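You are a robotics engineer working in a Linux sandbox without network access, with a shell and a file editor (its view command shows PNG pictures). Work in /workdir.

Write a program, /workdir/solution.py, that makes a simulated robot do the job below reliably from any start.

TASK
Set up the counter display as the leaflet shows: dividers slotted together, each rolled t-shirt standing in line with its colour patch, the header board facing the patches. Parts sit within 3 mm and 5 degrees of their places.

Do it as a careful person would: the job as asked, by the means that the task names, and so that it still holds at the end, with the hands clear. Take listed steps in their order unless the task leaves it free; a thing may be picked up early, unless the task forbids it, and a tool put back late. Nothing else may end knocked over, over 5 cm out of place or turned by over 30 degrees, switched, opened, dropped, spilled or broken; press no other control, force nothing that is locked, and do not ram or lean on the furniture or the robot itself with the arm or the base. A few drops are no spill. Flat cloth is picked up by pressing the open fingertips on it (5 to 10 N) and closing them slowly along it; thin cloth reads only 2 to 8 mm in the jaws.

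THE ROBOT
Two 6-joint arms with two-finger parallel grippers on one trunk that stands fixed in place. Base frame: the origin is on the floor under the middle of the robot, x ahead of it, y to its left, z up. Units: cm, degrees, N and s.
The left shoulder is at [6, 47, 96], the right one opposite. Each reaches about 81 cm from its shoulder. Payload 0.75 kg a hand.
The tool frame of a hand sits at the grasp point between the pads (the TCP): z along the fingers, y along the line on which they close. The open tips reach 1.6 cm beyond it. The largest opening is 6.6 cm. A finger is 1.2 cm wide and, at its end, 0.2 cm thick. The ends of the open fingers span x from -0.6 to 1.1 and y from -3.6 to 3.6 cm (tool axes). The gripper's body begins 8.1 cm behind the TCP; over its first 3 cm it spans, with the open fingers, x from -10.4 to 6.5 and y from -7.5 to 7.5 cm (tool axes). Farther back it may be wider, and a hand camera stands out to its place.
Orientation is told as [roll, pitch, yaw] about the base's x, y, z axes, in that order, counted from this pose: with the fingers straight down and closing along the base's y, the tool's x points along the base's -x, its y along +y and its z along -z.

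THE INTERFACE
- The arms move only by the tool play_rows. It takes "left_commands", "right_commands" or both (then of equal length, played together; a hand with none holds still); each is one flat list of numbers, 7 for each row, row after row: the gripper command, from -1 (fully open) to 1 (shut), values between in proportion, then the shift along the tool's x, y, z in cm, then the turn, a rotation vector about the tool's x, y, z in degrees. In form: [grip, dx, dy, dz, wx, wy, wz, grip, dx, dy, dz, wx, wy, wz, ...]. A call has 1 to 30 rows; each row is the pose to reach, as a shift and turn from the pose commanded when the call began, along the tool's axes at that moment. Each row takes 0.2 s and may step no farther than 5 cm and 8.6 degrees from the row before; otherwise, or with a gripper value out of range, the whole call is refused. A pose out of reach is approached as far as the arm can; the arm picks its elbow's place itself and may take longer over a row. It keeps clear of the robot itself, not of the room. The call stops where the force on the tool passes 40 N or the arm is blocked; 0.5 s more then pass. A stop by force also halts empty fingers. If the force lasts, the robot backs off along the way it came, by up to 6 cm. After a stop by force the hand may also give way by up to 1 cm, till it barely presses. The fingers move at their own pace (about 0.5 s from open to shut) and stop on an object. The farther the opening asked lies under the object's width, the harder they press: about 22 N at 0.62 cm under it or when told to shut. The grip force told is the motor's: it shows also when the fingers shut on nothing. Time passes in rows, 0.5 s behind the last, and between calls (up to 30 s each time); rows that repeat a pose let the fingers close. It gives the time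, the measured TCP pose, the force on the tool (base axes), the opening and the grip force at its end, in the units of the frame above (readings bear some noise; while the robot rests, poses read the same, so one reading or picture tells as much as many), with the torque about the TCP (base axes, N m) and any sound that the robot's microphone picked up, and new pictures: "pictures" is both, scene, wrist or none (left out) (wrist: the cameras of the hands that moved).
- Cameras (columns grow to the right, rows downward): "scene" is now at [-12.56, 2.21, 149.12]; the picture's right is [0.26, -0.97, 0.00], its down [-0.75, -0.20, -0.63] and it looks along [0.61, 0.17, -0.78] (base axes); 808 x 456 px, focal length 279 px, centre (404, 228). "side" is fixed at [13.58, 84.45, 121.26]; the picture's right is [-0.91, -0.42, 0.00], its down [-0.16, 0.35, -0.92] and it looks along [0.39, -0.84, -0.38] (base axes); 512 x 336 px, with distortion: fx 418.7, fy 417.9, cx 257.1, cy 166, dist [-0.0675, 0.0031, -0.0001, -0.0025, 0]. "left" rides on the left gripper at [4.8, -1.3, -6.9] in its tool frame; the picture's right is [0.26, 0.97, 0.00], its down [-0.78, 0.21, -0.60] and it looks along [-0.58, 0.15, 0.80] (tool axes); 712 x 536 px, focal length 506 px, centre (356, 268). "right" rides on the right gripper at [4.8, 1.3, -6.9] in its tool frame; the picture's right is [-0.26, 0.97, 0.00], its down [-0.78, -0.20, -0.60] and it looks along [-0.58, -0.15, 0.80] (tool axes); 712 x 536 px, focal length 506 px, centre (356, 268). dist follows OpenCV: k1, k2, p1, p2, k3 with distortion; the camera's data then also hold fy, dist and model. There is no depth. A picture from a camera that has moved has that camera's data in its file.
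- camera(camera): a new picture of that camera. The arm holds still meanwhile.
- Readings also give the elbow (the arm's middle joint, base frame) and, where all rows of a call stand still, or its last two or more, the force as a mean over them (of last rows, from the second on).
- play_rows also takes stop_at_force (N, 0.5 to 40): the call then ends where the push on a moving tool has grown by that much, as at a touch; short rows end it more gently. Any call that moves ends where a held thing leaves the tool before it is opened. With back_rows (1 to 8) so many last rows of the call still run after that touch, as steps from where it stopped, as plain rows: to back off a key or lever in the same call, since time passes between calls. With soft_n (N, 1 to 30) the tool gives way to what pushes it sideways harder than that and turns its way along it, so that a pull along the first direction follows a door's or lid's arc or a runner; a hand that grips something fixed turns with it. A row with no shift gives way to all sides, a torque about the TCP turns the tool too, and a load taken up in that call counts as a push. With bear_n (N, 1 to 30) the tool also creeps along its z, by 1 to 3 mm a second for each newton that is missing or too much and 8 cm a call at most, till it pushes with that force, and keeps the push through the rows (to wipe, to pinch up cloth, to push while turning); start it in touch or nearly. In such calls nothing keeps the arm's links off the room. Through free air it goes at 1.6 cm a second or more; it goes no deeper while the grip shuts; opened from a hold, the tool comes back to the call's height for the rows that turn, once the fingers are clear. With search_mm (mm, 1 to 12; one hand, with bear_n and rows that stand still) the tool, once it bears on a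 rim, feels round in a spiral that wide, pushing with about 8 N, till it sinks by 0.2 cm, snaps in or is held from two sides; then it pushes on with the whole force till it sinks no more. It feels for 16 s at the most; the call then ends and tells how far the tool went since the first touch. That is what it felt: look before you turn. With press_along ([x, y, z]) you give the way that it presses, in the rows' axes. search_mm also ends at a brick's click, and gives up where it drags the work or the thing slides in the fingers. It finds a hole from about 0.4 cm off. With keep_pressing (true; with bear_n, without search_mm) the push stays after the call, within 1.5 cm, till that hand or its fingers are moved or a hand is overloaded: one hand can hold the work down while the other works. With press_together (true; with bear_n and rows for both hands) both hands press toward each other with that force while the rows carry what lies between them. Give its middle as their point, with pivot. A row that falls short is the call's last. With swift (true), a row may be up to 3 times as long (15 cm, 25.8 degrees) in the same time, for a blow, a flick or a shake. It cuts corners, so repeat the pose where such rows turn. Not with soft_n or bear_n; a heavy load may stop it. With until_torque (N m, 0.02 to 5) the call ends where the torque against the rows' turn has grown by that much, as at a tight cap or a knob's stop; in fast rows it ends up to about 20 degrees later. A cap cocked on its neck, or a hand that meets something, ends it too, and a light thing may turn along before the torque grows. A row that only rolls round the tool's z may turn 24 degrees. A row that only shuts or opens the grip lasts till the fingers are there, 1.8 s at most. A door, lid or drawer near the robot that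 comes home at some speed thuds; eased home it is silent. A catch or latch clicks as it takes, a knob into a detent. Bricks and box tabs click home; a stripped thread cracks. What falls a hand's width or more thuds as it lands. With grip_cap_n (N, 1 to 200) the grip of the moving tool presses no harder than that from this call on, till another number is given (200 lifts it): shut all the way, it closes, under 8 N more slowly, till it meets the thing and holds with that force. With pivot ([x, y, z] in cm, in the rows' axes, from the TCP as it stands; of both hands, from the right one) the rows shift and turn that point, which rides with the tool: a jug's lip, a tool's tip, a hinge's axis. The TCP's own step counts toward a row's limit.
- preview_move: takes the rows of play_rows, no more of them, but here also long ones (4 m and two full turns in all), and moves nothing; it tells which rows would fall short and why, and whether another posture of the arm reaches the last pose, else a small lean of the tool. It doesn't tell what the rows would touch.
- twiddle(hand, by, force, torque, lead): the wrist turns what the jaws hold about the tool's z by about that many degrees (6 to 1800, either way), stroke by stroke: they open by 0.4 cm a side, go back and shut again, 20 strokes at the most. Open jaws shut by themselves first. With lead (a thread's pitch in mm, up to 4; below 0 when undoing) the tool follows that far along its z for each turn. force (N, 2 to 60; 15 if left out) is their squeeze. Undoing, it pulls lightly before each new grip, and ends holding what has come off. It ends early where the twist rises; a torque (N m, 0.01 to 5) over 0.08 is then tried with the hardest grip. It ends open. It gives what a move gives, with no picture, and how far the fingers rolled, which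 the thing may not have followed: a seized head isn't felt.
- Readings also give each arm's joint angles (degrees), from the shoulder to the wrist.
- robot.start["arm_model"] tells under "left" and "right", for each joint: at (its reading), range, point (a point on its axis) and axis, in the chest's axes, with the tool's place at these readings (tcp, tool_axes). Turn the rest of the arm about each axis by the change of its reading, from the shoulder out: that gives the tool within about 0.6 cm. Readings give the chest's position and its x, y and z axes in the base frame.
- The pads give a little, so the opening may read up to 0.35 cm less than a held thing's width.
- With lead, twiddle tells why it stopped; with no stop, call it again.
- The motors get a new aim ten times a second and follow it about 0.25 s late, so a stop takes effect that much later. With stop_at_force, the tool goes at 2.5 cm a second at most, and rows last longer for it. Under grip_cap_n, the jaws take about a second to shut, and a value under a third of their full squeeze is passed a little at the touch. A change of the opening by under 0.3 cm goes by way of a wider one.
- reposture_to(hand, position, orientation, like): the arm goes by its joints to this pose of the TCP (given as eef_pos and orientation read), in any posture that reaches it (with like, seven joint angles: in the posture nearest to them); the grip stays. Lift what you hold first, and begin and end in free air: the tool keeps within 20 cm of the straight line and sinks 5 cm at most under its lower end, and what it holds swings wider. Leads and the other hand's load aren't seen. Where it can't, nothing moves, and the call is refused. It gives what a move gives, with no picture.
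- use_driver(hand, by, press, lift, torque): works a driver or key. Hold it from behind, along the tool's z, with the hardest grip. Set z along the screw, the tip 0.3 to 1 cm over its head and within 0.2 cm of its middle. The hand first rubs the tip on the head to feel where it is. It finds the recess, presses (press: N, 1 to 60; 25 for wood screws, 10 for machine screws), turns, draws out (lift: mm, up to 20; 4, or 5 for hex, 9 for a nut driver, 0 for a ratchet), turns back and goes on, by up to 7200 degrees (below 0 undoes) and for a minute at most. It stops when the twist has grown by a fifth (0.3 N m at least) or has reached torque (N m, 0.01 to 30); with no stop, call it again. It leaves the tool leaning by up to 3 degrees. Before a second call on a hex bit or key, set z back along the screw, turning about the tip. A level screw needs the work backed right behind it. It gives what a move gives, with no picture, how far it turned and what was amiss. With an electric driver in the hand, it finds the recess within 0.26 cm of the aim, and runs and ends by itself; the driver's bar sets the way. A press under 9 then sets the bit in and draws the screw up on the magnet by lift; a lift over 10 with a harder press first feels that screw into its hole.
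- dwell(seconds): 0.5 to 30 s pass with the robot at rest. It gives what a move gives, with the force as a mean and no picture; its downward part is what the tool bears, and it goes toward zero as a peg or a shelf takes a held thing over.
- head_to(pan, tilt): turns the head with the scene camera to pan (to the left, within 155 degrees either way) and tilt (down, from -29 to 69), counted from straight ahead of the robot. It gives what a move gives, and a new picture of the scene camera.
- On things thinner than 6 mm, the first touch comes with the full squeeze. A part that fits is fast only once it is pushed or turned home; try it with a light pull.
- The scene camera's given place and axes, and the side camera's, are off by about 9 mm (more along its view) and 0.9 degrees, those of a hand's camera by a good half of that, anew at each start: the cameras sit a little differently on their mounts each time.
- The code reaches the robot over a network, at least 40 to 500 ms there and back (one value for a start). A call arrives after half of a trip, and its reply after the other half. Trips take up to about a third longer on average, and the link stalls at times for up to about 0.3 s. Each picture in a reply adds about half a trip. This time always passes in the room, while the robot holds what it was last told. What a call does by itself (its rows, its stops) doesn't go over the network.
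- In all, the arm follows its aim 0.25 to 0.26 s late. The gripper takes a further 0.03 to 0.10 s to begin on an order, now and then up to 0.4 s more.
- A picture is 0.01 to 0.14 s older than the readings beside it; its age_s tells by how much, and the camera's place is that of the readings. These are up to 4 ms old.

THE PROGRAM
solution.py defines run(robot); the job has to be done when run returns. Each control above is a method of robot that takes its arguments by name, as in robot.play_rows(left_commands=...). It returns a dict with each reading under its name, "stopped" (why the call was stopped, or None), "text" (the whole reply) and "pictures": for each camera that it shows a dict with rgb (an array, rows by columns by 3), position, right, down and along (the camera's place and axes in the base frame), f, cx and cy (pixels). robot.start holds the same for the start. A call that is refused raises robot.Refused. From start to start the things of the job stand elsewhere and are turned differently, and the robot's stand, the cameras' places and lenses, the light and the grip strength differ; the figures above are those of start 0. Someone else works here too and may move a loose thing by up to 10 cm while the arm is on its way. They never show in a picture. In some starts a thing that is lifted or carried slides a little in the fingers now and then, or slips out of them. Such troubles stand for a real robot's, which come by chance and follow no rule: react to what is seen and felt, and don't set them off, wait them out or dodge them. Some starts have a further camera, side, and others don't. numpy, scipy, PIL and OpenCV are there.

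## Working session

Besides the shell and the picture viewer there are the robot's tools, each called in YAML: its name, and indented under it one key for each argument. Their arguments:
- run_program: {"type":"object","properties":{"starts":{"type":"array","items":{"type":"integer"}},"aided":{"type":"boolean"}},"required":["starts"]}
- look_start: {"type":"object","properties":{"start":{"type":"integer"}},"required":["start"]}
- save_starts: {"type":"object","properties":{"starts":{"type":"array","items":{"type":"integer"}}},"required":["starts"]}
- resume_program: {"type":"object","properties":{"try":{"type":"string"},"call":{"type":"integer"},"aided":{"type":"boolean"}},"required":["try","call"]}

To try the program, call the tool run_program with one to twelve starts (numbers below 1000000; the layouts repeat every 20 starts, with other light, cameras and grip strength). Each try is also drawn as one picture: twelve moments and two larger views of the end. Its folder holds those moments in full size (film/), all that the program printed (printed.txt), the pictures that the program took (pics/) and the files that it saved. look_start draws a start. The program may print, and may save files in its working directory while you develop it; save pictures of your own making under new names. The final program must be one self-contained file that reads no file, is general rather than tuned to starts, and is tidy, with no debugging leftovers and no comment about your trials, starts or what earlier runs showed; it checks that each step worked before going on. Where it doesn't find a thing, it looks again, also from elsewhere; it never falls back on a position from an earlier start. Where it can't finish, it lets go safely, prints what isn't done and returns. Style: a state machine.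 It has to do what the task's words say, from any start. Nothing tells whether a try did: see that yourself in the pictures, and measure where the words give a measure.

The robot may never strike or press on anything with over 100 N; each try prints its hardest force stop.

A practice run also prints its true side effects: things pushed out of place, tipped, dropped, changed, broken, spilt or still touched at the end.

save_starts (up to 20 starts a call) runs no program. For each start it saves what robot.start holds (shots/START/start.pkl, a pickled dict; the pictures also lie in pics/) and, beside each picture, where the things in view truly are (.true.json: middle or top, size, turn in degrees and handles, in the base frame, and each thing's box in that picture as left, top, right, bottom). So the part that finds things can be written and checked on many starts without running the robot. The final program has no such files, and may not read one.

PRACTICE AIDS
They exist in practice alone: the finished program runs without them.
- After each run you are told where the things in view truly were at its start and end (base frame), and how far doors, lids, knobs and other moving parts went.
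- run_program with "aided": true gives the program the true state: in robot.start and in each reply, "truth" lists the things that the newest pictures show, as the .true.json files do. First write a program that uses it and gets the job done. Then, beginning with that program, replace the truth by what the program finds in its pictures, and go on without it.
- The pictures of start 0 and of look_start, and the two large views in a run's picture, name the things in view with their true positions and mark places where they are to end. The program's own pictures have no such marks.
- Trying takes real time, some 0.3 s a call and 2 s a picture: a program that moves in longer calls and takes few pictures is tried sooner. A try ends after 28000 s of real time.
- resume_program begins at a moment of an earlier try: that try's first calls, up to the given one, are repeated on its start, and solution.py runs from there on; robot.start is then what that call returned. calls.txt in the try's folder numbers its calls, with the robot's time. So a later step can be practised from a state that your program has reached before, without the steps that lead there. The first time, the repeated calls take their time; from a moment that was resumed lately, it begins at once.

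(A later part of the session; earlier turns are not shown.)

```bash
cd /workdir; cat src/d_motion.py src/e_plan.py
```

```text
# ---------------------------------------------------------------- moving the arms

ROWS, ROW_LENGTH = 30, 3.8
SAG = np.radians([[0, 0, 0, 0], [-0.0098, 0, -0.0207, 0.0203], [0, -0.0133, -0.0038, -0.0459],
                  [0, 0, -0.0682, -0.0256], [0, 0, -0.0457, -0.0273], [0, 0, 0, 0]])
FRICTION = np.radians([0.294, 0, 0.385, 0.109, 0.082, 0.33])
FRICTION_PER_LEVER = np.radians([0, 0.015, 0, 0, 0, 0])


class Stopped(Exception):
    """The robot ended a move early."""


def between(A, B, share):
    """A tool pose on the way from A to B; the wrist goes straight and so stays in reach."""
    start, end = A @ pose(WRIST), B @ pose(WRIST)
    d = share * gap(end, start)
    return pose(start[:3, 3] + d[:3], rotate(d[3:]) @ start[:3, :3]) @ pose(-WRIST)


def way_length(A, B):
    """In cm, with a turn counted by how far it swings the hand."""
    d = gap(B, A)
    return max(norm(d[:3]), 33 * norm(d[3:]))


def along(poses, spacing):
    """Closely spaced poses on the way through these, from the first one on."""
    dense = poses[:1]
    for A, B in zip(poses, poses[1:]):
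        count = int(way_length(A, B) / spacing) + 1
        dense += [between(A, B, (i + 1) / count) for i in range(count)]
    return dense


class Driver:
    """Moves one arm to true poses, leading its soft joints by their sag and friction."""

    def __init__(self, robot, arm, arms):
        self.robot, self.arm, self.arms = robot, arm, arms
        self.command, self.anchored, self.opening = arm.chain(arm.q)[0], False, OPEN
        self.heading, self.bias = np.zeros(6), np.zeros((2, 6))

    def follow(self, command, reply):
        """Takes in the robot's reply to a command, and raises Stopped if that was cut short."""
        for arm in self.arms:
            arm.read(reply)
        self.command = command
        if reply['stopped'] or 'out of reach' in reply['text']:
            self.command, self.anchored = self.arm.chain(self.arm.q)[0], False
            raise Stopped(reply['stopped'] or 'the arm has fallen short')

    def lead(self, q, heading):
        """The pose to command so that the joints stop at q when moving in the given directions."""
        tool, axes, points = self.arm.chain(q)
        hand = apply(tool, -12 * Z)
        levers = np.array([np.cross(Z, axes) @ p for p in (points[2], points[4], hand)]).T
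        levers -= (np.cross(Z, axes) * points).sum(1)[:, None]
        levers = np.c_[-levers, np.cross(Z, axes) @ tool[:3, 0]]
        friction = FRICTION + FRICTION_PER_LEVER * np.abs(levers[:, 2])
        bias = (self.bias * [1 + heading, 1 - heading]).mean(0)
        return self.arm.chain(q + (SAG * levers).sum(1) + friction * heading + bias)[0]

    def anchor(self):
        """Rows count from the last command, which is known only roughly at first and after a stop.

        This makes it exact by commanding an absolute pose where the tool is.  It needs free air."""
        if self.anchored:
            return
        arm = self.arm
        T = self.lead(arm.q, np.zeros(6))
        orientation = Rotation.from_matrix(T[:3, :3] @ FINGERS_DOWN).as_euler('xyz', degrees=True)
        with suppress(self.robot.Refused):
            self.follow(T, self.robot.reposture_to(
                hand=arm.name, position=T[:3, 3].tolist(), orientation=orientation.tolist(),
                like=np.insert(np.degrees(arm.q), 2, 0).tolist()))
            self.anchored = True

    def play(self, commands, picture=False):
        poses = along([self.command] + commands, ROW_LENGTH)[1:]
        while len(poses) > ROWS:
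            self.send(poses[:ROWS])
            poses = poses[ROWS:]
        return self.send(poses, picture)

    def send(self, commands, picture=False):
        rows = []
        for T in commands:
            d = gap(inv(self.command) @ T, np.eye(4))
            rows += [1 - 2 * self.opening / OPEN, *d[:3], *np.degrees(d[3:])]
        options = {self.arm.name + '_commands': [float(v) for v in rows], 'pictures': 'wrist' if picture else 'none'}
        reply = self.robot.play_rows(**options)
        self.follow(commands[-1], reply)
        return View(reply['pictures'][self.arm.name], self.arm, self.arms) if picture else None

    def look(self):
        return self.play([self.command], picture=True)

    def grip(self, opening):
        self.opening = float(np.clip(opening, 0, OPEN))
        self.play([self.command] * 3)

    def move(self, *goals, pace=2.3, sway=0.0, picture=False):
        """Goes through the goals, easing in and out of each.

        pace is in cm a row; sway is how far the fingers swing from side to side on the way."""
        arm, commands = self.arm, []
        at, q, self.heading = arm.tool(), arm.q, np.zeros(6)
        for goal in goals:
            stages = int(way_length(at, goal) / pace / 23) + 1
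            for end in [between(at, goal, (i + 1) / stages) for i in range(stages)]:
                leg, count = [], int(way_length(at, end) / pace) + 3
                for t in np.arange(1, count + 1) / count:
                    T = between(at, end, t if sway else t * t * (3 - 2 * t))
                    phase = 2 * np.pi * t * round(count / 6)
                    swing = rotate(sway / norm(WRIST) * np.array([np.sin(phase), 0.4 * np.sin(2 * phase), 0]))
                    ahead = arm.angles(T @ pose(WRIST, swing) @ pose(-WRIST), q)
                    self.heading, q = np.clip(self.heading + (ahead - q) / np.radians(0.04), -1, 1), ahead
                    leg.append(self.lead(q, self.heading))
                if len(commands) + len(leg) > 26:
                    self.play(commands)
                    commands = []
                commands, at = commands + leg, end
        return self.play(commands + commands[-1:] * 3 + [self.lead(q, np.zeros(6))], picture)

    def settle(self, goal, tolerance):
        """After a move through free air: learns from what is left of the way, and takes it out.

        Returns whether the tool has come near enough to go on."""
        arm = self.arm
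        for attempt in range(5):
            if attempt:
                self.move(goal)
            left = arm.angles(goal, arm.q) - arm.q
            self.bias += 0.45 * left * np.clip([self.heading, -self.heading], 0, 1)
            self.bias = np.clip(self.bias, -0.015, 0.015)
            miss = gap(goal, arm.tool())
            trace('  settle', _dg(miss), np.degrees(left), self.heading)
            off = max(norm(miss[:2]), abs(miss[2]) / 2, 12 * norm(miss[3:]))
            if off < tolerance * (1 + attempt // 3 / 2):
                break
        return off < tolerance + 0.2


# ---------------------------------------------------------------- planning

HOVER, HEADROOM = 1.5, 2.2


class Place:
    """Where a part belongs, in the tray's frame."""

    def __init__(self, kind, x, y, yaw=0, column=None):
        self.kind, self.column = kind, column
        self.T = pose([x, y, TRAY_FLOOR]) @ turn(Z, yaw)
        self.setbacks = self.catches = 0

    def aim(self):
        """The header's slot is bevelled on its front side only, and so narrow that each try aims a little differently."""
        ahead = (0.14, 0.27, 0.03)[self.catches % 3] if self.kind == 'header board' else 0
        return pose(-ahead * X) @ self.T

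    def __str__(self):
        return '%s at (%.1f, %.1f) in the tray' % (self.kind, *self.T[:2, 3])


def leaflet():
    """The leaflet's steps, each as a list of places."""
    return [[Place('long divider', GRID_X + s * PITCH / 2, 0) for s in (1, -1)],
            [Place('short divider', GRID_X, s * PITCH, 90) for s in (1, 0, -1)],
            [Place('t-shirt', GRID_X + s * PITCH, y, column=c) for c, y in enumerate(COLUMNS) for s in (1, 0, -1)],
            [Place('header board', HEADER_X, 0)]]


def alike_turns(kind):
    """The turns about its upright axis after which a part fits its place as before."""
    return {'t-shirt': range(0, 360, 10), 'header board': [0]}.get(kind, [0, 180])


def misfit(part, target):
    """How far (cm) and by how many degrees a part is from a pose."""
    T, middle = part.pose(), part.shape.height / 2 * Z
    if part.kind == 't-shirt':
        angle = np.arccos(min(abs(T[:3, 2] @ target[:3, 2]), 1))
    else:
        angle = min(norm(gap(T, target @ turn(Z, a))[3:]) for a in alike_turns(part.kind))
    return norm(apply(T, middle) - apply(target, middle)), np.degrees(angle)


def thickness(kind):
    return 2 * ROLL_RADIUS if kind == 't-shirt' else BOARD


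def approach_width(kind):
    return 2.6 if kind.endswith('divider') else OPEN


def release_width(kind):
    return thickness(kind) + 0.8


def lies(kind, T):
    return kind == 't-shirt' and T[2, 2] < 0.8


def slanted(yaw, slant):
    """The pose of a roll whose middle is at the origin, and that leans by slant towards the bearing yaw (degrees)."""
    return turn(Z, yaw) @ turn(Y, slant) @ pose(-ROLL_HEIGHT / 2 * Z)


@lru_cache(maxsize=None)
def grips(kind, lying):
    """Ways to pinch a part near its top, cheapest first: cost and tool pose in the part's frame.

    Deep ones cost less, since they still hold after a slide.  A lying roll may be pinched at any slant."""
    shape, ways = SHAPES[kind], []
    if lying:
        for tilt, depth in product(range(-75, 96, 5), (1.9, 3.2, 4.5)):
            ways.append((abs(tilt) / 45 + depth - 1.9, pose((shape.height - depth) * Z) @ leaning(0, tilt)))
    elif kind == 't-shirt':
        for tilt, depth in product(range(0, 41, 4), (2.7, 2.3, 1.9)):
            ways.append(((tilt / 20) ** 2 + 2.7 - depth, pose((shape.height - depth) * Z) @ leaning(0, tilt)))
    else:
        alongs = np.arange(-1, shape.length / 2 - 1.5, 0.5)
        for side, tilt, along, depth in product((1, -1), range(0, 66, 5), alongs, (2.6, 2.1, 1.6, 1.1)):
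            if kind != 'long divider' or abs(along - PITCH * round(along / PITCH)) > 0.9:
                grip = pose([0, side * along, shape.height - depth]) @ leaning(-90 * side, tilt)
                ways.append((tilt / 20 + (along / 3) ** 2 / 2 + 3 * (2.6 - depth) ** 2, grip))
    return sorted(((cost, grip @ pose(-PADS)) for cost, grip in ways), key=lambda way: way[0])


def bounds(shape, T):
    corners = apply(T, shape.corners)
    return corners.min(0), corners.max(0)


def separation(a, A, b, B):
    """About how far shape a at A is from shape b at B; negative if they overlap."""
    M = inv(B) @ A
    return min(b.distance(apply(M, a.skin)).min(), a.distance(apply(inv(M), b.skin)).min())


class Move:
    """One arm takes a part at source with a grip and brings it to target."""

    def __init__(self, cost, arm, part, grip, source, target):
        self.cost, self.arm, self.part = cost, arm, part
        self.grip, self.source, self.target = grip, source, target


class Planner:
    """Chooses grips and ways that are in reach and clear of the things in the world."""

    def __init__(self, world, tray):
        self.world, self.tray, self.ground = world, tray, None

    def floor(self):
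        return self.tray.T[2, 3]

    def mark_ground(self):
        """Notes the ground that the things cover: the only part of the counter that is known to be free of others."""
        corners = np.vstack([apply(thing.pose(), thing.shape.corners) for thing in self.world.things])
        self.ground = ConvexHull(corners[:, :2]).equations

    def on_ground(self, point, margin):
        return (self.ground @ [*point[:2], 1]).max() < margin

    def over_tray(self, T):
        return (np.abs(apply(inv(self.tray.T), T[:3, 3])[:2]) < (TRAY_X, TRAY_Y)).all()

    def resting(self, skip=None):
        things = [t for t in self.world.things if t is not skip and not t.holder]
        return [(t.shape, t.pose(), *bounds(t.shape, t.pose())) for t in things]

    def room(self, movers, obstacles, plenty=2.0):
        """The least distance, up to plenty, from the moving shapes to obstacles and counter."""
        for shape, T in movers:
            low, high = bounds(shape, T)
            plenty = min(plenty, low[2] - self.floor())
            for other, at, other_low, other_high in obstacles:
                if max((low - other_high).max(), (other_low - high).max()) < plenty:
                    plenty = min(plenty, separation(shape, T, other, at))
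        return plenty

    def overlap(self, part):
        """How deep a part would be inside other things, as a share of its thickness."""
        T = raised(part.pose(), 0.5)
        return -min(separation(part.shape, T, shape, at) for shape, at, _, _ in self.resting(part)) / thickness(part.kind)

    def hand(self, arm, tool, width):
        return [(finger_shape(round(width, 1)), tool), (arm.body, tool)]

    def clear_lift(self, part, T):
        """How far a part at T has to rise to be above everything next to it."""
        low, high = bounds(part.shape, T)
        tops = [top[2] for _, _, foot, top in self.resting(part)
                if max((low - top)[:2].max(), (foot - high)[:2].max()) < 2.0]
        return max(tops + [self.floor() + 1.2]) + HOVER - low[2]

    def stance(self, arm, poses, grip, width, lift, obstacles):
        """The cost of the best of these alike poses for holding a part with a grip, and that pose."""
        rated, best = [], (np.inf, None)
        for T in poses:
            tool = T @ grip
            swing = wrap(bearing(np.cross(tool[:3, 1], Z)) - bearing(tool[:3, 3] - arm.shoulder))
            if tool[2, 2] < 0 and abs(swing) < 100 and max(arm.stretch(tool), arm.stretch(raised(tool, lift))) < REACH:
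                rated.append(((swing / 70) ** 2, T))
        for cost, T in sorted(rated, key=lambda entry: entry[0]):
            tool = T @ grip
            if cost < best[0]:
                cost += max(arm.strain(tool), arm.strain(raised(tool, lift)))
            if cost < best[0]:
                hands = self.hand(arm, tool, width) + self.hand(arm, tool @ pose(-3 * Z), width)
                room = self.room(hands, obstacles, 1.0)
                cost += ((1 - room) / 0.4) ** 2 if room > 0.1 else np.inf
            if cost < best[0]:
                best = cost, T
        return best

    def best_move(self, arm, part, source, target):
        """The cheapest way for an arm to bring a part from source to target, or None."""
        obstacles, best, lying = self.resting(part), None, lies(part.kind, source)
        turns = [turn(Z, angle) for angle in alike_turns(part.kind)]
        sources = [source, source @ pose(ROLL_HEIGHT * Z) @ turn(X, 180)] if lying else [source]
        ends = [([target @ t for t in turns], release_width(part.kind), self.clear_lift(part, target)),
                ([T @ t for T in sources for t in turns], approach_width(part.kind), self.clear_lift(part, source))]
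        for cost, grip in grips(part.kind, lying):
            chosen = []
            for poses, opening, lift in ends:
                if cost < (best.cost if best else np.inf):
                    extra, T = self.stance(arm, poses, grip, opening, lift, obstacles)
                    cost += extra
                    chosen.append(T)
            if cost < (best.cost if best else np.inf) and separation(arm.body, grip, part.shape, np.eye(4)) > 0.3:
                best = Move(cost, arm, part, grip, chosen[1], chosen[0])
        return best

    def cheapest(self, parts, target):
        """The best move of any of these parts.  A board that leans out of reach is righted by the closing fingers."""
        as_found = [(part, part.pose()) for part in parts]
        righted = [(part, pose(T[:3, 3]) @ turn(Z, bearing(T[:3, 1]) - 90)) for part, T in as_found
                   if part.kind == 'header board' and norm(T[:2, 2]) * part.shape.height < 2.8]
        for choices in (as_found, righted):
            moves = [self.best_move(arm, part, source, target) for part, source in choices for arm in self.world.arms]
            if any(moves):
                return min(filter(None, moves), key=lambda move: move.cost)
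        return None

    def allows(self, arm, part, target):
        """Whether an arm can set down at target the part that it holds, as it now sits in the fingers."""
        tool = target @ inv(part.T)
        hand = self.hand(arm, tool, release_width(part.kind))
        return arm.strain(tool) < np.inf and self.room(hand, self.resting(), 1.0) > -0.2

    def free_spots(self, attitude):
        """Up to three poses for a roll on the counter, well apart and as near to both shoulders as they can be."""
        spots = [pose([x, y, self.floor()]) @ attitude
                 for x, y in product(np.arange(*COUNTER_X, 0.5), np.arange(-20, 20)) if self.on_ground([x, y], 0.5)]
        obstacles, free = self.resting(), []
        for T in sorted(spots, key=self.remoteness):
            if len(free) < 3 and all(norm(gap(T, other)[:2]) > 7 for other in free):
                if self.room([(SHAPES['t-shirt'], raised(T, 2.0))], obstacles) >= 1.9:
                    free.append(T)
        return free

    def remoteness(self, T):
        return max(norm(T[:2, 3] - arm.shoulder[:2]) for arm in self.world.arms)

    def relay(self, rolls):
        """A move that stands a roll up, or brings it nearer to both shoulders, or else lays it down off the tray."""
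        for T in self.free_spots(np.eye(4)):
            move = self.cheapest([roll for roll in rolls if roll.tray or lies(roll.kind, roll.pose())
                                  or self.remoteness(roll.pose()) > self.remoteness(T) + 2], T)
            if move:
                return move
        moves = (self.cheapest([roll for roll in rolls if roll.tray], T)
                 for yaw in (60, -60) for T in self.free_spots(raised(slanted(yaw, 90), ROLL_RADIUS)))
        return next(filter(None, moves), None)

    def within_reach(self, arm, T, origin=None):
        """T, drawn towards the shoulder till it is in easy reach, or no farther out than the pose it is reached from."""
        reach = max(REACH - 1, 0 if origin is None else arm.stretch(origin) + 0.01)
        inward = (arm.shoulder - apply(T, WRIST)) * [1, 1, 0]
        poses = (pose(inward * share) @ T for share in np.arange(0, 0.7, 0.002))
        return next((near for near in poses if arm.stretch(near) < reach), T)

    def withdrawn(self, arm, T, distance):
        """A tool pose drawn back along the fingers."""
        return self.within_reach(arm, T @ pose(-distance * Z), T)

    def way(self, arm, goal, width, load=None):
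        """Tool poses that lead up, across and down to a goal, over whatever stands between.

        Wide turns go by way of the joints' middle angles, so that the joints keep within their ranges."""
        start, obstacles = arm.tool(), self.resting()
        for height in max(start[2, 3], goal[2, 3]) + np.arange(0, 15):
            up, down = (arm.angles(self.within_reach(arm, raised(T, height - T[2, 3]), T), q).clip(*USED.T)
                        for T, q in ((start, arm.q), (goal, arm.zero)))
            across = [arm.tool(q) for q in np.linspace(up, down, int(np.abs(down - up).max() / np.radians(110)) + 2)]
            movers = (self.hand(arm, T, width) + ([(load.shape, T @ load.T)] if load else []) for T in along(across, 1.5))
            if all(self.room(shapes, obstacles, HEADROOM) >= HEADROOM for shapes in movers):
                break
        return [T for T in across if min(way_length(T, start), way_length(T, goal)) > 0.3] + [goal]

    def crowds(self, arm, way, other, margin):
        """Whether a way takes an arm within a margin of the other one, and nearer to it than it is."""
        hull = other.hull(other.tool())
        gaps = [min(separation(*a, *b) for a in arm.hull(T) for b in hull) for T in along([arm.tool(), *way], 4)]
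        return min(gaps) < min(margin, gaps[0] - 0.3)

    def viewpoint(self, arm, point, swing, tilt, roll, distance):
        """A tool pose, well above the things, whose camera has a point in the clear part of its picture."""
        R = leaning(bearing(point - arm.shoulder) + arm.side * swing, tilt, roll)
        sight = np.array([-0.47, 0.13 * arm.side, 0.87])
        T = pose(point) @ R @ pose(-arm.mount.T[:3, 3] - distance * sight)
        return self.within_reach(arm, raised(T, max(0, self.floor() + 22 - T[2, 3])))
```

```bash
cd /workdir; cat src/f_scout.py src/z_debug.py; cat tmp/droptest2.py; ls runs runs/014* | head -80
```

```text
# ---------------------------------------------------------------- finding things

def standing(kind):
    """How well the pose of a part is known when it has just been found standing."""
    return spread([0.3, 0.3, 0.05], [0.3, 0.3, 0] if kind == 't-shirt' else [0.5, 0.5, 1])


def fallen(kind):
    """How far a part that has fallen may be from a guess at its pose."""
    if kind != 't-shirt':
        return spread(0.5, [3, 5, 2.5])
    about_middle = adjoint(pose(ROLL_HEIGHT / 2 * Z))
    return about_middle @ spread(0.6, [9, 9, 0]) @ about_middle.T


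def hue(tint):
    return np.degrees(np.arctan2(tint[..., 1], tint[..., 0]))


class Scout:
    """Finds the tray and the parts in pictures, and matches the rolls to the tray's patches."""

    def __init__(self, world, planner, places):
        self.world, self.planner, self.tray, self.places = world, planner, planner.tray, places
        self.white, self.patch_hues = {}, None

    def missing(self):
        """How many parts of each kind and column have not been found."""
        wanted, found = (Counter((item.kind, item.column) for item in items) for items in (self.places, self.world.things))
        return wanted - found

    def tint(self, views, points, skip=None):
        """The median colour of these points in the views, against each camera's white."""
        tints = np.vstack([view.tints(points[self.world.shown(view, points, skip)]) - self.white.get(view.arm, 0)
                           for view in views])
        return np.median(tints, axis=0) if len(tints) else np.zeros(2)

    def learn_colours(self, views):
        """Reads the label on the tray's front: the white between the patches, then the patches."""
        def label(ys, half_width):
            grid = product(ys, np.linspace(-half_width, half_width, 3), (-0.4, 0, 0.4))
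            return apply(self.tray.T, [(-TRAY_X - 0.05, y + dy, np.mean(PATCH_Z) + dz) for y, dy, dz in grid])
        self.white = {}
        for arm in self.world.arms:
            self.white[arm] = self.tint([v for v in views if v.arm is arm], label(PITCH * np.arange(-1, 2), 0.3))
        self.patch_hues = np.array([hue(self.tint(views, label([y], 1.3))) for y in COLUMNS])

    def column_of(self, views, roll):
        """The column whose patch has the colour of this roll's top, or its ends if it lies; None if there is none."""
        ends = (1, ROLL_HEIGHT - 1) if lies(roll.kind, roll.pose()) else [ROLL_HEIGHT]
        points = np.vstack([roll.shape.ring[::4] * radius + z * Z for radius in (0.7, 1.4) for z in ends])
        tint = self.tint(views, apply(roll.pose(), points), roll)
        misses = np.abs(wrap(self.patch_hues - hue(tint)))
        return int(misses.argmin()) if norm(tint) > 0.08 and misses.min() < 35 else None

    def coloured_poses(self, views, column):
        """Poses, at any slant, that put both ends of a roll where the views show a column's colour."""
        heights = self.planner.floor() + np.arange(ROLL_RADIUS, 13, 1.1)
        spots = np.array(list(product(np.arange(*COUNTER_X, 1.1), np.arange(*COUNTER_Y, 1.1), heights)))
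        votes, poses = np.zeros(len(spots)), []
        for view in views:
            shown = self.world.shown(view, spots)
            tints = view.tints(spots[shown]) - self.white[view.arm]
            likeness = np.exp(-(wrap(hue(tints) - self.patch_hues[column]) / 25) ** 2)
            votes[shown] += np.minimum(norm(tints), 0.5) * likeness - 0.15
        for end in spots[np.argsort(-votes)[:40]]:
            other = spots[np.where(np.abs(norm(spots - end) - 6) < 0.6, votes, -np.inf).argmax()]
            axis = (other - end) * (1 if other[2] > end[2] else -1)
            slant = np.degrees(np.arctan2(norm(axis[:2]), axis[2]))
            poses.append(pose((end + other) / 2) @ slanted(bearing(axis), slant))
        return poses

    def standing_guesses(self, views, kind):
        floor = self.planner.floor()
        if kind != 't-shirt':
            return self.world.straight_guesses(views, kind, floor, [np.eye(4)], on_counter)
        spots = product(np.arange(*COUNTER_X, 4), np.arange(*COUNTER_Y, 4))
        return self.world.round_guesses(views, [pose([x, y, floor]) for x, y in spots])

    def fallen_guesses(self, views, kind):
        """Boards that sit high or lean in the rack; rolls that lie, lean, or stand in or on the tray."""
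        floor, height = self.planner.floor(), SHAPES[kind].height
        if kind != 't-shirt':
            attitudes = [pose([-height * np.sin(np.radians(lean)), 0, z]) @ turn(Y, lean)
                         for z, lean in product((0, 1.2), range(-36, 37, 12))]
            return self.world.straight_guesses(views, kind, floor, attitudes, partial(self.planner.on_ground, margin=2.5))
        poses = [T for k, column in self.missing() if k == kind for T in self.coloured_poses(views, column)]
        poses += [raised(self.tray.T @ place.T, z) for place in self.places if place.kind == kind for z in (0, ENTRY)]
        return self.world.round_guesses(views, poses)

    def candidates(self, views, kind, upset):
        """The likeliest parts of a kind that are where nothing else is known to be, with their scores."""
        world, tried = self.world, []
        count = sum(n for (k, _), n in self.missing().items() if k == kind)
        for part in (self.fallen_guesses if upset else self.standing_guesses)(views, kind):
            if len(tried) > 6 + 2 * count:
                return
            if all(norm(part.T[:2, 3] - spot) > 0.7 for spot in tried) and self.planner.overlap(part) < 0.3:
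                tried.append(part.T[:2, 3])
                if upset:
                    world.settle(views, part, fallen(kind))
                yield world.settle(views, part, standing(kind)), part

    def detect(self, views, upsets):
        """Adds the missing parts that these views show, standing or also upset; each one found tells what it hides."""
        world, known = self.world, 0
        while len(world.things) > known:
            known = len(world.things)
            searches = product(sorted({kind for kind, _ in self.missing()}), sorted({False, upsets}))
            for part in ranked([c for kind, upset in searches for c in self.candidates(views, kind, upset)]):
                if part.kind == 't-shirt':
                    part.column = self.column_of(views, part)
                if (part.kind, part.column) in self.missing() and self.planner.overlap(part) < 0.1:
                    share, count = world.support(views, part)
                    trace('found', part.kind, part.T[:3, 3], bearing(part.T[:3, 0]), part.T[:3, 2], share, count, part.column)
                    if share > 0.65 and count > 60:
                        part.put(part.T, tray=self.tray if self.planner.over_tray(part.T) else None)
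                        world.add(part, standing(part.kind))

    def locate_tray(self, views, floors, doubt):
        """Puts the tray, with what it holds, where these views show it.  Returns whether they do."""
        world, things = self.world, self.world.things
        world.things = [t for t in things if t is not self.tray and not t.tray]
        walls = [pose(side * TRAY_X * X) for side in (-1, 1)]
        trays = [tray for floor in floors
                 for tray in world.straight_guesses(views, 'tray', floor, walls, on_counter)[:6 // len(floors)]]
        trays = ranked([(world.settle(views, tray, doubt), tray) for tray in trays])
        trays = [tray for tray in trays if world.support(views, tray)[0] > 0.65]
        world.things = things
        if trays:
            self.tray.T = trays[0].T
        return bool(trays)


# ---- development only
import pickle as _pk, time as _tm, os as _os, traceback as _tb
_LOG = []
_OUT = []
_DIR = '.'
STOP_AFTER = None
def _fmt(a):
    if isinstance(a, (float, np.floating)): return '%.2f' % a
    if isinstance(a, (np.ndarray, list, tuple)): return '[' + ' '.join(_fmt(x) for x in a) + ']'
    return str(a)
def trace(*a):
    _OUT.append('%3d ' % len(_LOG) + ' '.join(_fmt(x) for x in a))
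def _dg(d): return np.r_[d[:3], np.degrees(d[3:])]
def _name(t): return t.kind[:2] + ('' if t.column is None else str(t.column)) + ('*' if t.holder else '')
def draw(world, view, things=None, s=1, hands=False):
    im = cv2.resize(view.rgb[:, :, ::-1].copy(), None, fx=s, fy=s, interpolation=cv2.INTER_CUBIC)
    def dot(p, c): cv2.circle(im, tuple(np.round(((p + .5) * s - .5) * 16).astype(int)), 14, c, -1, cv2.LINE_AA, 4)
    for t in things or world.things:
        u, n, _ = view.slopes(*world.outline(view, t)); d = view.edge_distance(u, n)
        for p, k in zip(u, d): dot(p, (0, 255, 0) if k < 1.5 else (0, 0, 255))
    if hands:
        for a in world.arms:
            for sh in [finger_shape(view.widths[a])] + [a.body] * (a is not view.arm):
                l = apply(inv(view.camera()) @ a.tool(view.q[a]), sh.skin)
                for p in view.pixels(l[l[:, 2] > 1]):
                    if np.abs(p).max() < 2000: dot(p, (255, 255, 0))
    return cv2.rotate(im, cv2.ROTATE_180) if view.arm else im
_stand_by = Job.stand_by
def _sb(self, arm, view):
    n = len(_LOG); _stand_by(self, arm, view)
    if len(_LOG) > n or way_length(arm.tool(), self.viewpoint(arm, *view)) > 3: trace('STAND BY', arm.name, view[-1], 'moved' if len(_LOG) > n else 'BLOCKED')
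Job.stand_by = _sb
_absorb = World.absorb
_vinit = View.__init__
def _vi(self, *a): _vinit(self, *a); self.call = len(_LOG)
View.__init__ = _vi
def _abs(self, view, first=(), **k):
    t0 = _tm.process_time(); c0 = view.camera(); p0 = [t.T for t in first]
    seen = _absorb(self, view, first, **k)
    trace(' look', view.call, view.arm.name[0], 'cam %.2f' % norm(gap(view.camera(), c0)[:3]), ' '.join('%s:%.2f/%d' % (_name(t), *seen[t]) for t in seen if (t in first and len(first) < 4) or seen[t][0] < .62 or t.kind == 'tray'),
          *[_dg(gap(t.T, p)) for t, p in zip(first, p0) if (t.kind != 'tray' and len(first) < 4) or norm(gap(t.T, p)) > 0.05], '%.1fs' % (_tm.process_time() - t0))
    _os.makedirs(_DIR + '/ov', exist_ok=True)
    cv2.imwrite(_DIR + '/ov/%03d.jpg' % view.call, draw(self, view, hands=True), [1, 88])
    return seen
World.absorb = _abs
class _Rec:
    def __init__(s, r): s.r = r; s.start = r.start; s.Refused = r.Refused
    def __getattr__(s, n):
        def f(**k):
            if n == 'play_rows' and _ARMED: rep = _drop(s.r, k)
            else: rep = getattr(s.r, n)(**k)
            _LOG.append((n, k, {**rep, 'pictures': {c: {a: b for a, b in p.items() if a != 'rgb'} for c, p in (rep.get('pictures') or {}).items()}}))
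            if rep.get('stopped'): trace('STOPPED', rep['stopped'])
            return rep
        return f
_ARMED = []
DROP = None
def _drop(r, k):
    key = [n for n in k if n.endswith('_commands')][0]; rows = np.reshape(k[key], (-1, 7)); row = min(_ARMED.pop(), len(rows) - 4)
    rows = rows[:row + 3].copy(); rows[row:, 0] = 1 - 2 * (thickness(JOB.part.kind) + 0.35) / OPEN
    trace('DROP at row', row, rows[row, 1:4]); r.play_rows(**{key: rows.ravel().tolist()})
    rep = dict(r.play_rows(**{key: [1, 0, 0, 0, 0, 0, 0] * 3})); rep['stopped'] = 'dropped on purpose'
    return rep
SAVE_AT = ('choose', 'align', 'search')
RESUME = None
def _save(job, state, path):
    class P(_pk.Pickler):
        def persistent_id(s, o):
            if isinstance(o, _Rec): return ('robot',)
            if isinstance(o, View): return ('none',)
            if isinstance(o, type) and globals().get(o.__name__) is o and o is not Rotation: return ('class', o.__name__)
            for k, v in SHAPES.items():
                if o is v: return ('shape', k)
    with open(path, 'wb') as f: P(f).dump((job, state))
def _load(path, rec):
    class U(_pk.Unpickler):
        def persistent_load(s, p): return rec if p[0] == 'robot' else None if p[0] == 'none' else globals()[p[1]] if p[0] == 'class' else SHAPES[p[1]]
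    return U(open(path, 'rb')).load()
def _wrap(name):
    f = getattr(Job, name)
    def g(self, *a, **k):
        if name in SAVE_AT and _DIR == '.':
            _os.makedirs('st', exist_ok=True); _save(self, name, 'st/%03d.pkl' % len(_LOG))
        if name == 'carry' and DROP:
            row = DROP(self)
            if row is not None: _ARMED.append(row)
        nx = f(self, *a, **k)
        if name == 'choose' and getattr(nx, '__name__', '') == 'reach':
            m = self.move; tl = [T @ m.grip for T in (m.source, m.target)]
            trace('== plan', m.arm.name, _name(m.part), m.source[:3, 3], '->', m.target[:3, 3], 'cost', m.cost, 'tilt %.0f' % np.degrees(np.arccos(-m.grip[2, 2])), 'grip', m.grip[:3, 3], 'yaw', [bearing(np.cross(T[:3, 1], Z)) for T in tl], 'str', [m.arm.stretch(T) for T in tl], 'q', *[' '.join('%.0f' % a for a in np.degrees(m.arm.angles(T, m.arm.zero))[1:5]) + ';' for T in tl])
        elif name not in ('reach', 'align', 'release', 'insert', 'seat', 'grasp'):
            trace(name, '->', getattr(nx, '__name__', None), 't=%.0f' % _LOG[-1][2].get('time_s', 0), *(['w', self.move.arm.width] if self.move else []))
        if STOP_AFTER and STOP_AFTER(self, name): return None
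        return nx
    g.__name__ = name
    setattr(Job, name, g)
for _n in STATES: _wrap(_n)
def run(robot):
    global JOB
    rec = _Rec(robot)
    if RESUME:
        job, state = _load(RESUME, rec); JOB = job; _LOG.extend([('old', {}, {'pictures': {}})] * int(RESUME.split('/')[-1][:-4]))
        for k, v in vars(Job(rec) if set(robot.start.get('pictures', ())) >= {'left', 'right'} and 'arm_model' in robot.start else job).items(): vars(job).setdefault(k, v)
    else: job = JOB = Job(rec); state = None
    try: job.run(getattr(job, state)) if state else job.run()
    except Exception: trace(_tb.format_exc()); print(_tb.format_exc()[-600:])
    for t in job.world.things: trace('end', _name(t), t.pose()[:3, 3], bearing(t.pose()[:3, 0]))
    if _DIR == '.': _pk.dump((robot.start, _LOG), open('log.pkl', 'wb'))
    open(_DIR + '/trace.txt', 'w').write('\n'.join(_OUT) + '\n')
    print('calls', len(_LOG), 'done', sum(any(job.fits(t, p) for t in job.world.things) for p in job.places), 'cpu %.0f' % _tm.process_time())
_rng = np.random.default_rng()
def DROP(job):
    if job.place.setbacks or getattr(job.move, 'tested', 0): return None
    job.move.tested = 1
    kind = job.part.kind
    if _rng.random() > {'t-shirt': 0.17, 'header board': 0.4}.get(kind, 0.15): return None
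    return int(_rng.integers(3, 14) if kind == 't-shirt' else _rng.integers(0, 2) if kind == 'header board' else _rng.integers(0, 4))
runs:
002_start2
003_start2
004_start2
005_start2
005_start6
006_start16
006_start6
006_start7
006_start8
007_start0
008_start0
008_start1
008_start2
008_start3
009_start24
009_start25
009_start26
009_start27
009_start28
009_start29
009_start30
009_start31
009_start32
009_start33
009_start34
009_start35
010_start36
010_start37
010_start38
010_start39
010_start41
010_start42
010_start43
010_start44
011_start2
011_start6
011_start7
011_start8
012_start0
013_start45
013_start46
013_start47
013_start48
013_start49
013_start50
013_start51
013_start52
014_start53
014_start54
014_start55
014_start56
014_start57
014_start58
014_start59
014_start60
014_start61
014_start62
014_start63
014_start64

runs/014_start53:
calls.txt
film
film.png
log.pkl
ov
pics
printed.txt
solution.py
st
trace.txt

runs/014_start54:
calls.txt
film
film.png
log.pkl
ov
pics
```

```bash
cd /workdir; for s in 55 63 64; do echo == $s; awk '/== plan/{n++} n>=1 && n<=1' runs/014_start$s/trace.txt | cut -c1-260 | head -24; cat runs/014_start$s/printed.txt | cut -c1-300| head; done
```

```text
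== 55
 26 == plan left lo [43.51 32.79 74.87] -> [53.72 3.78 75.51] cost 3.29 tilt 25 grip [-0.00 2.19 4.12] yaw [-90.03 -89.99] str [37.40 57.40] q 26 115 39 43; 58 48 25 60;
 27  look 27 l cam 0.02 tr:0.86/440 lo:0.92/159 [-0.01 -0.03 -0.00 -0.06 0.07 -0.05] 0.9s
 28   settle [0.20 -0.12 0.02 -0.08 -0.20 -0.00] [0.13 0.17 -0.35 0.13 -0.03 0.01] [1.00 1.00 0.87 1.00 -1.00 -1.00]
 29   settle [0.05 -0.06 0.06 0.01 -0.17 -0.09] [0.10 -0.07 -0.05 -0.00 -0.05 -0.01] [1.00 1.00 -1.00 1.00 -0.86 0.34]
 32 STOPPED stopped in row 16 (left hand): the held thing left the tool; the commanded pose is now the measured one
 32 SETBACK long divider at (2.4, 0.0) in the tray stopped in row 16 (left hand): the held thing left the tool; the commanded pose is now the measured one
 34 recover -> search t=193 w 2.60
 38  look 38 l cam 0.00 tr:0.50/897 1.3s
 38  look 38 l cam 0.01 tr:0.88/846 0.5s
 39  look 39 l cam 0.01 tr:0.87/505 0.8s
 40 STAND BY right 58 moved
 41  look 41 l cam 0.02 tr:0.98/785 sh:0.58/24 he:0.50/20 0.8s
 42  look 42 l cam 0.01 tr:0.85/809 [-0.02 -0.05 0.00 0.00 -0.00 -0.01] 0.9s
 43  look 43 l cam 0.00 tr:0.77/172 [0.01 0.05 0.00 0.00 0.00 -0.02] 0.6s
 44  look 44 l cam 0.01 tr:0.93/126 0.4s
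 45  look 45 l cam 0.01 tr:0.92/853 0.7s
 46  look 46 l cam 0.02 tr:0.89/806 0.9s
 48  look 48 l cam 0.00 tr:1.00/30 0.5s
 49  look 49 l cam 0.01 tr:0.91/276 0.5s
 51  look 51 r cam 0.01 tr:0.92/870 0.6s
 52  look 52 r cam 0.01 tr:0.88/624 0.7s
 53  look 53 r cam 0.00 tr:0.97/756 sh:0.47/47 0.9s
 54  look 54 r cam 0.01 tr:0.86/785 1.0s
 55  look 55 r cam 0.00 tr:0.91/208 0.7s
long divider at (2.4, 0.0) in the tray: stopped in row 16 (left hand): the held thing left the tool; the commanded pose is now the measured one
long divider at (-2.9, 0.0) in the tray: no part is found that can be brought there
long divider at (-2.9, 0.0) in the tray: no part is found that can be brought there
long divider at (-2.9, 0.0) in the tray: no part is found that can be brought there
long divider at (-2.9, 0.0) in the tray: the part does not get over its place
long divider at (-2.9, 0.0) in the tray: this grip no longer suits the place
long divider at (-2.9, 0.0) in the tray: the part does not get over its place
Not done: long divider at (-2.9, 0.0) in the tray
Not done: short divider at (-0.2, 5.3) in the tray
Not done: short divider at (-0.2, 0.0) in the tray
== 63
 26 == plan left lo [44.07 33.42 74.97] -> [54.51 4.49 75.54] cost 3.52 tilt 25 grip [-0.00 2.19 4.12] yaw [-89.55 -89.58] str [37.84 57.86] q 26 114 36 44; 60 46 23 62;
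 27  look 27 l cam 0.01 tr:0.85/326 lo:0.91/156 [-0.01 -0.07 0.01 0.04 0.08 -0.04] 0.7s
 28   settle [0.01 -0.00 -0.05 0.04 -0.10 0.22] [0.03 -0.00 0.14 0.14 -0.31 0.03] [1.00 1.00 1.00 1.00 -1.00 -1.00]
 31 STOPPED stopped in row 10 (left hand): the held thing left the tool; the commanded pose is now the measured one
 31 SETBACK long divider at (2.4, 0.0) in the tray stopped in row 10 (left hand): the held thing left the tool; the commanded pose is now the measured one
 33 recover -> search t=190 w 2.59
 37  look 37 l cam 0.01 tr:0.90/865 0.6s
 38  look 38 l cam 0.01 tr:0.87/463 0.6s
 39 STAND BY right 58 moved
 40  look 40 l cam 0.02 tr:0.96/700 0.6s
 41  look 41 l cam 0.01 tr:0.85/534 0.7s
 42  look 42 l cam 0.00 tr:0.87/95 0.5s
 43  look 43 l cam 0.01 tr:0.90/108 0.5s
 44  look 44 l cam 0.00 tr:0.91/684 0.6s
 45  look 45 l cam 0.01 tr:0.93/797 0.8s
 47  look 47 l cam 0.01  0.4s
 48  look 48 l cam 0.01 tr:0.96/139 0.5s
 50  look 50 r cam 0.01 tr:0.91/921 0.6s
 51  look 51 r cam 0.01 tr:0.77/901 0.6s
 52  look 52 r cam 0.00 tr:0.93/834 0.6s
 53  look 53 r cam 0.02 tr:0.81/849 1.2s
 54  look 54 r cam 0.01 tr:0.87/253 [-0.04 -0.04 0.00 0.00 -0.00 0.08] 0.8s
 55  look 55 r cam 0.01 tr:0.82/192 0.8s
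 56  look 56 r cam 0.00 tr:0.89/924 he:0.54/46 1.4s
long divider at (2.4, 0.0) in the tray: stopped in row 10 (left hand): the held thing left the tool; the commanded pose is now the measured one
long divider at (2.4, 0.0) in the tray: stopped in row 16 (left hand): the held thing left the tool; the commanded pose is now the measured one
long divider at (2.4, 0.0) in the tray: a part is not where it was
long divider at (-2.9, 0.0) in the tray: no part is found that can be brought there
long divider at (-2.9, 0.0) in the tray: no part is found that can be brought there
long divider at (-2.9, 0.0) in the tray: no part is found that can be brought there
long divider at (-2.9, 0.0) in the tray: no part is found that can be brought there
long divider at (-2.9, 0.0) in the tray: no part is found that can be brought there
long divider at (-2.9, 0.0) in the tray: no part is found that can be brought there
Not done: long divider at (-2.9, 0.0) in the tray
== 64
 26 == plan left lo [44.27 32.79 75.13] -> [54.39 3.75 75.74] cost 3.74 tilt 25 grip [-0.00 2.69 4.12] yaw [-90.20 -90.19] str [38.33 57.99] q 26 113 38 46; 60 45 25 64;
 27  look 27 l cam 0.01 tr:0.87/415 lo:0.92/164 [-0.01 0.01 -0.00 -0.02 0.13 -0.01] 0.8s
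 28   settle [0.33 -0.05 0.05 0.01 -0.43 0.17] [0.06 0.14 -0.43 0.08 -0.22 0.10] [1.00 1.00 0.84 1.00 -1.00 -1.00]
 29   settle [0.17 -0.01 0.01 0.02 -0.24 0.20] [0.02 0.05 -0.15 0.09 -0.22 0.08] [1.00 1.00 -1.00 1.00 -1.00 1.00]
 30   settle [-0.04 -0.05 0.02 -0.18 0.12 -0.19] [-0.01 0.04 -0.07 0.11 0.27 -0.20] [0.57 1.00 -1.00 1.00 -1.00 1.00]
 33 carry -> align t=197 w 0.22
 34  look 34 r cam 0.00 tr:0.05/883 lo*:0.25/182 t-3:0.00/41 t-0:0.00/37 t-3:0.07/89 t-0:0.00/49 [-0.00 -0.00 0.00 0.00 0.00 -0.00] 0.9s
 34  look 34 r cam 0.00 tr:0.06/919 lo*:0.33/169 t-3:0.00/41 t-0:0.00/37 t-3:0.07/89 t-0:0.00/49 [-0.00 0.00 -0.00 -0.00 -0.00 -0.00] 0.8s
 34  look 34 r cam 0.00 tr:0.05/919 lo*:0.63/186 t-3:0.00/41 t-0:0.00/37 t-3:0.07/89 t-0:0.00/49 [-5.59 0.03 -5.99 -0.04 -0.27 -0.24] 1.0s
 34 SETBACK long divider at (2.4, 0.0) in the tray the part is not seen over the tray
 36  look 36 r cam 0.01 tr:0.08/918 lo*:0.36/33 t-3:0.02/42 t-0:0.00/36 t-3:0.04/89 t-0:0.00/47 0.9s
 36  look 36 r cam 0.01 tr:0.95/506 lo*:0.51/35 t-3:0.04/23 t-0:0.00/31 t-3:0.09/56 t-0:0.00/40 0.7s
 37  look 37 r cam 0.03 tr:0.85/537 t-1:0.52/50 t-3:0.00/65 t-0:0.00/69 t-3:0.08/71 t-0:0.08/79 t-0:0.11/94 [-0.08 -0.01 0.00 -0.00 0.00 -0.01] 0.9s
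 38  look 38 r cam 0.00 tr:0.96/678 t-1:0.15/54 t-3:0.12/58 t-0:0.19/77 t-3:0.02/64 t-0:0.00/76 t-0:0.23/13 [0.06 0.02 0.00 -0.00 -0.00 -0.05] 0.6s
 39  look 39 r cam 0.02 tr:0.68/253 t-1:0.37/102 t-2:0.57/14 t-3:0.12/32 t-0:0.08/66 t-0:0.00/78 t-0:0.25/102 0.9s
 40  look 40 r cam 0.01 tr:0.81/180 t-1:0.18/57 t-0:0.17/102 0.9s
 41  look 41 r cam 0.00 tr:0.94/68 t-1:0.13/82 t-3:0.00/19 t-0:0.00/30 t-0:0.00/13 0.9s
 42  look 42 r cam 0.01 tr:0.81/478 t-1:0.28/102 t-3:0.08/61 t-0:0.01/78 t-3:0.00/41 t-0:0.01/79 t-0:0.05/91 1.1s
 43  look 43 r cam 0.01 tr:0.91/718 t-1:0.20/82 t-3:0.00/60 t-0:0.00/43 t-3:0.02/63 t-0:0.00/79 t-0:0.08/12 1.4s
 45  look 45 r cam 0.01 t-1:0.52/21 t-0:0.11/55 0.5s
 46  look 46 r cam 0.00 tr:0.42/66 t-1:0.25/69 t-3:0.00/51 t-0:0.15/87 0.6s
 47 check long divider [59.89 32.74 75.09] 0.79 640
 47 check short divider [49.48 32.78 75.10] 0.77 230
 47 check short divider [54.70 32.76 75.09] 0.79 328
long divider at (2.4, 0.0) in the tray: the part is not seen over the tray
long divider at (2.4, 0.0) in the tray: this grip no longer suits the place
long divider at (2.4, 0.0) in the tray: no part is found that can be brought there
long divider at (2.4, 0.0) in the tray: no part is found that can be brought there
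long divider at (2.4, 0.0) in the tray: no part is found that can be brought there
long divider at (2.4, 0.0) in the tray: no part is found that can be brought there
Not done: long divider at (2.4, 0.0) in the tray
Not done: long divider at (-2.9, 0.0) in the tray
Not done: short divider at (-0.2, 5.3) in the tray
Not done: short divider at (-0.2, 0.0) in the tray
```

```bash
cd /workdir; cat tmp/slips.py; cat dev/slides.py; cat dev/st.py; sed -n 18,40p runs/014_start64/calls.txt | cut -c1-200
```

```text
import pickle,sys,re,glob,os,numpy as np
for d in sorted(glob.glob('runs/0*')):
    if not os.path.exists(d+'/log.pkl') or d.startswith('runs/011'): continue
    o=pickle.load(open(d+'/log.pkl','rb'))
    if len(o)!=2: continue
    start,log=o
    if len(log[0])!=3: continue
    for i,(nm,k,r) in enumerate(log):
        if r.get('stopped'):
            h='left' if 'left_commands' in k else 'right'
            print(d,i+1,r['stopped'][:70],log[i-1][2].get(h+'_eef_pos'),r.get(h+'_eef_pos'),log[i-1][2].get(h+'_width'))
    print(d,len(log))
import re,glob,sys,numpy as np
np.set_printoptions(precision=2,suppress=True)
for f in sorted(glob.glob('runs/'+sys.argv[1]+'/trace.txt')):
    L=open(f).read().split('\n'); out=[]; n=0
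    for i,l in enumerate(L):
        if '== plan' in l: plan=l; n+=1
        if 'SETBACK' in l: out.append('   '+l[:130])
        if ' look ' in l and '*' in l:
            v=re.findall(r'\[([^\]]*)\]',l)
            if v:
                d=np.array(v[-1].split(),float)
                if np.linalg.norm(d[:3])>0.3 or np.linalg.norm(d[3:])>2: out.append(f"   {l[:4]} tilt {plan.split('tilt ')[1].split()[0]} {re.search(r'\S+\*\S+',l).group()} {d} prev: {L[i-1][4:20]}")
    print(f[5:-10],n,'moves'); print('\n'.join(out))
"""Helpers: a saved state of a run with the current code, and the run's views."""
import sys,glob,time; sys.path.insert(0,'/workdir/dev')
from replay import *
g=load(); globals().update({k:v for k,v in g.items() if not k.startswith('__')}); G=g
def state(d,call=None):
    fs=sorted(glob.glob(d+'/st/*.pkl')); f=[f for f in fs if call is None or int(f[-7:-4])<=call][-1]
    job,s=g['_load'](f,None)
    for p in job.places:
        vars(p).pop('aim',None); vars(p).setdefault('catches',0)
    if hasattr(job,'ground'): job.planner.ground=job.ground
    for a in job.arms: a.forearm=forearm_shape()
    return job
def views(d,job,lo,hi=10**6):
    fk=Fake(d); out=[]
    for (i,c) in sorted(fk.files):
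        if lo<=i<=hi and c in('left','right'):
            r=fk.reply(i)
            for a in job.arms: a.read(r)
            v=View(r['pictures'][c],job.arms[c=='right'],job.arms); v.call=i; out.append(v)
    return out
18 88.2 s play_rows
19 93.0 s play_rows
20 98.9 s play_rows
21 105.0 s play_rows
22 112.1 s play_rows
23 123.1 s play_rows
24 129.0 s play_rows
25 134.7 s play_rows
26 140.7 s play_rows
27 176.8 s play_rows
28 181.3 s play_rows
29 183.4 s play_rows
30 185.7 s play_rows
31 187.2 s play_rows
32 189.8 s play_rows
33 196.7 s play_rows
34 197.7 s play_rows
35 207.2 s play_rows
36 209.4 s play_rows
37 218.0 s play_rows
38 224.8 s play_rows
39 232.1 s play_rows
40 238.8 s play_rows
```

```bash
cd /workdir; python dev/slides.py '0[01][0349]_*' | grep -v SETBACK | cut -c1-150 | awk 'NF>3 || 1' | grep -B1 "tilt" | grep -v "^--" | head -120
```

```text
009_start24 19 moves
    57  tilt 45 lo*:0.88/206 [ 0.48  0.02  0.12 -0.11  2.93  0.44] prev: carry -> align t
   162  tilt 20 t-0*:0.83/86 [ 0.1   0.01  0.66  0.01 -0.15 -0.  ] prev: carry -> align t
   237  tilt 36 t-1*:0.94/36 [ 0.09 -0.    0.34 -0.01 -0.88  0.01] prev: down 4.37 True t
   273  tilt 32 t-1*:0.97/32 [ 0.29  0.    0.46  0.01 -0.25 -0.01] prev: down 4.37 True t
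   302  tilt 32 t-2*:0.93/87 [ 0.76 -0.01  1.19  0.    0.6  -0.  ] prev: carry -> align t
009_start26 16 moves
    41  tilt 30 lo*:0.94/172 [ 0.2   0.02  0.   -0.34  2.28  0.11] prev:   settle [-0.02 
    43  tilt 30 lo*:0.95/149 [ 0.34  0.02 -0.11 -0.3   5.66 -0.07] prev: down 4.67 True t
    52  tilt 30 lo*:0.94/148 [ 0.15  0.01 -0.06 -0.15  2.76  0.03] prev: down 4.67 True t
   372  tilt 40 t-2*:0.92/87 [ 0.93 -0.03 -1.    0.18 10.49  0.01] prev: insert -> align 
   381  tilt 40 t-2*:0.85/88 [ 0.97 -0.04 -1.85  0.26 15.57 -0.06] prev: insert -> align 
009_start28 16 moves
   149  tilt 12 t-0*:0.98/81 [-0.09  0.    0.41  0.01  0.68 -0.  ] prev: carry -> align t
   186  tilt 16 t-0*:0.94/80 [-0.06  0.05  0.32 -0.39 -0.01  0.11] prev: carry -> align t
   221  tilt 28 t-0*:0.95/84 [ 0.22  0.02  0.29 -0.07  0.45  0.04] prev: carry -> align t
009_start29 14 moves
   201  tilt 8 t-0*:0.88/84 [ 0.3   0.01 -0.04 -0.01  0.89 -0.  ] prev: carry -> align t
   290  tilt 40 t-2*:0.84/58 [-0.24  0.05  0.31 -0.34 -2.46  0.27] prev:  look 289 l cam 
009_start32 21 moves
   349  tilt 20 t-3*:0.94/87 [ 0.2   0.    0.33 -0.13  0.42  0.05] prev: carry -> align t
009_start33 21 moves
   125  tilt 25 sh*:0.91/91 [ 0.44  0.    0.15 -0.07  3.83 -0.08] prev: carry -> align t
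   287  tilt 40 t-2*:0.87/82 [ 0.26 -0.02 -0.2  -0.1   0.24  0.08] prev: carry -> align t
009_start34 15 moves
   105  tilt 25 sh*:0.80/138 [ 0.07 -0.01  0.58 -0.28 -2.94 -0.4 ] prev: carry -> align t
   115  tilt 25 sh*:0.67/51 [ 0.17  0.01 -0.14 -0.09  2.74 -0.  ] prev: down 3.17 True t
010_start37 22 moves
   358  tilt 32 t-2*:0.77/57 [ 0.19  0.    0.27 -0.   -0.22  0.01] prev:   settle [-0.09 
010_start39 20 moves
   134  tilt 25 sh*:0.84/91 [ 0.97 -0.    0.4   0.01  9.11  0.21] prev: carry -> align t
   251  tilt 36 t-1*:0.99/88 [-0.27  0.04 -0.17 -0.01 -0.67  0.01] prev: carry -> align t
   364  tilt 28 t-3*:0.94/85 [-0.14 -0.02  0.31 -0.1  -0.5   0.06] prev: carry -> align t
010_start41 21 moves
   451  tilt 65 he*:0.92/110 [ 0.28 -0.04 -0.19  0.1   1.15 -0.11] prev:   settle [0.02 0
010_start42 20 moves
    53  tilt 45 lo*:0.88/205 [ 2.13 -0.01  1.03 -0.08  5.    0.02] prev: carry -> align t
010_start44 20 moves
    86  tilt 10 sh*:0.84/157 [ 0.12 -0.01  0.7  -0.17  0.36  0.21] prev: carry -> align t
013_start45 19 moves
    90  tilt 45 lo*:0.92/203 [ 1.03 -0.01  0.42 -0.1   4.5  -0.25] prev: carry -> align t
013_start48 22 moves
   518  tilt 65 he*:0.92/178 [-0.14  0.11  0.5  -0.24  0.02  0.46] prev: carry -> align t
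013_start49 24 moves
   139  tilt 25 sh*:0.95/65 [ 0.42 -0.01  0.28  0.22  4.69  0.3 ] prev: STAND BY right 4
013_start50 21 moves
   119  tilt 15 sh*:0.91/104 [ 0.16  0.    0.09 -0.01  2.18  0.08] prev: carry -> align t
013_start51 23 moves
   143  tilt 20 sh*:0.84/117 [ 0.06 -0.01  0.33  0.09 -2.38  0.04] prev: carry -> align t
   255  tilt 8 t-0*:0.88/86 [ 0.08 -0.    0.49  0.12 -0.12 -0.02] prev: carry -> align t
   541  tilt 60 he*:0.93/109 [ 0.37 -0.02 -0.26  0.04  1.4  -0.19] prev:   settle [-0.01 
   543  tilt 60 he*:0.91/109 [ 0.52 -0.01 -0.55 -0.03  2.72 -0.33] prev: down 4.67 True l
   551  tilt 60 he*:0.87/111 [ 0.35 -0.03 -0.27  0.04  1.18 -0.07] prev:   settle [-0.00 
013_start52 21 moves
   486  tilt 28 t-3*:0.94/79 [ -2.86  -0.02  -0.66   0.16 -19.86  -0.  ] prev: carry -> align t
   511  tilt 28 t-3*:0.93/85 [-0.4  -0.    0.15  0.03 -3.87 -0.  ] prev: carry -> align t
014_start54 25 moves
   202  tilt 40 t-0*:0.83/36 [-0.12 -0.   -0.02  0.01 -2.12  0.03] prev:  look 199 r cam 
   550  tilt 60 he*:0.90/243 [ 0.52 -0.02 -0.33  0.01  2.17  0.02] prev: carry -> align t
014_start55 4 moves
   168  tilt 20 lo*:0.61/211 [ 0.88  0.04  1.01 -0.7   7.78  0.23] prev: carry -> align t
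   177  tilt 20 lo*:0.66/220 [-0.36  0.03  1.63 -0.16  7.56  0.1 ] prev: carry -> align t
   197  tilt 20 lo*:0.62/210 [ 0.83  0.02  0.75 -0.81  7.06  0.1 ] prev: carry -> align t
014_start57 24 moves
   112  tilt 15 sh*:0.88/127 [ 0.94 -0.01  1.   -0.03 10.03  0.12] prev: carry -> align t
   175  tilt 25 sh*:0.88/57 [ 0.26 -0.    0.12  0.06  3.73  0.19] prev: STAND BY right 4
   387  tilt 32 t-1*:0.82/82 [ 0.07 -0.01  0.38 -0.02 -0.5   0.01] prev: carry -> align t
014_start59 20 moves
    55  tilt 45 lo*:0.92/204 [ 0.55  0.01  0.1  -0.11  4.18  0.15] prev: carry -> align t
014_start61 21 moves
    53  tilt 45 lo*:0.89/204 [ 0.45 -0.   -0.01  0.08  2.83  0.29] prev: carry -> align t
014_start63 4 moves
   141  tilt 45 lo*:0.90/192 [ 0.3   0.03  0.12 -0.24  2.89  0.09] prev:   settle [0.02 -
014_start64 1 moves
    34  tilt 25 lo*:0.63/186 [-5.59  0.03 -5.99 -0.04 -0.27 -0.24] prev:  look 34 r cam 0
```

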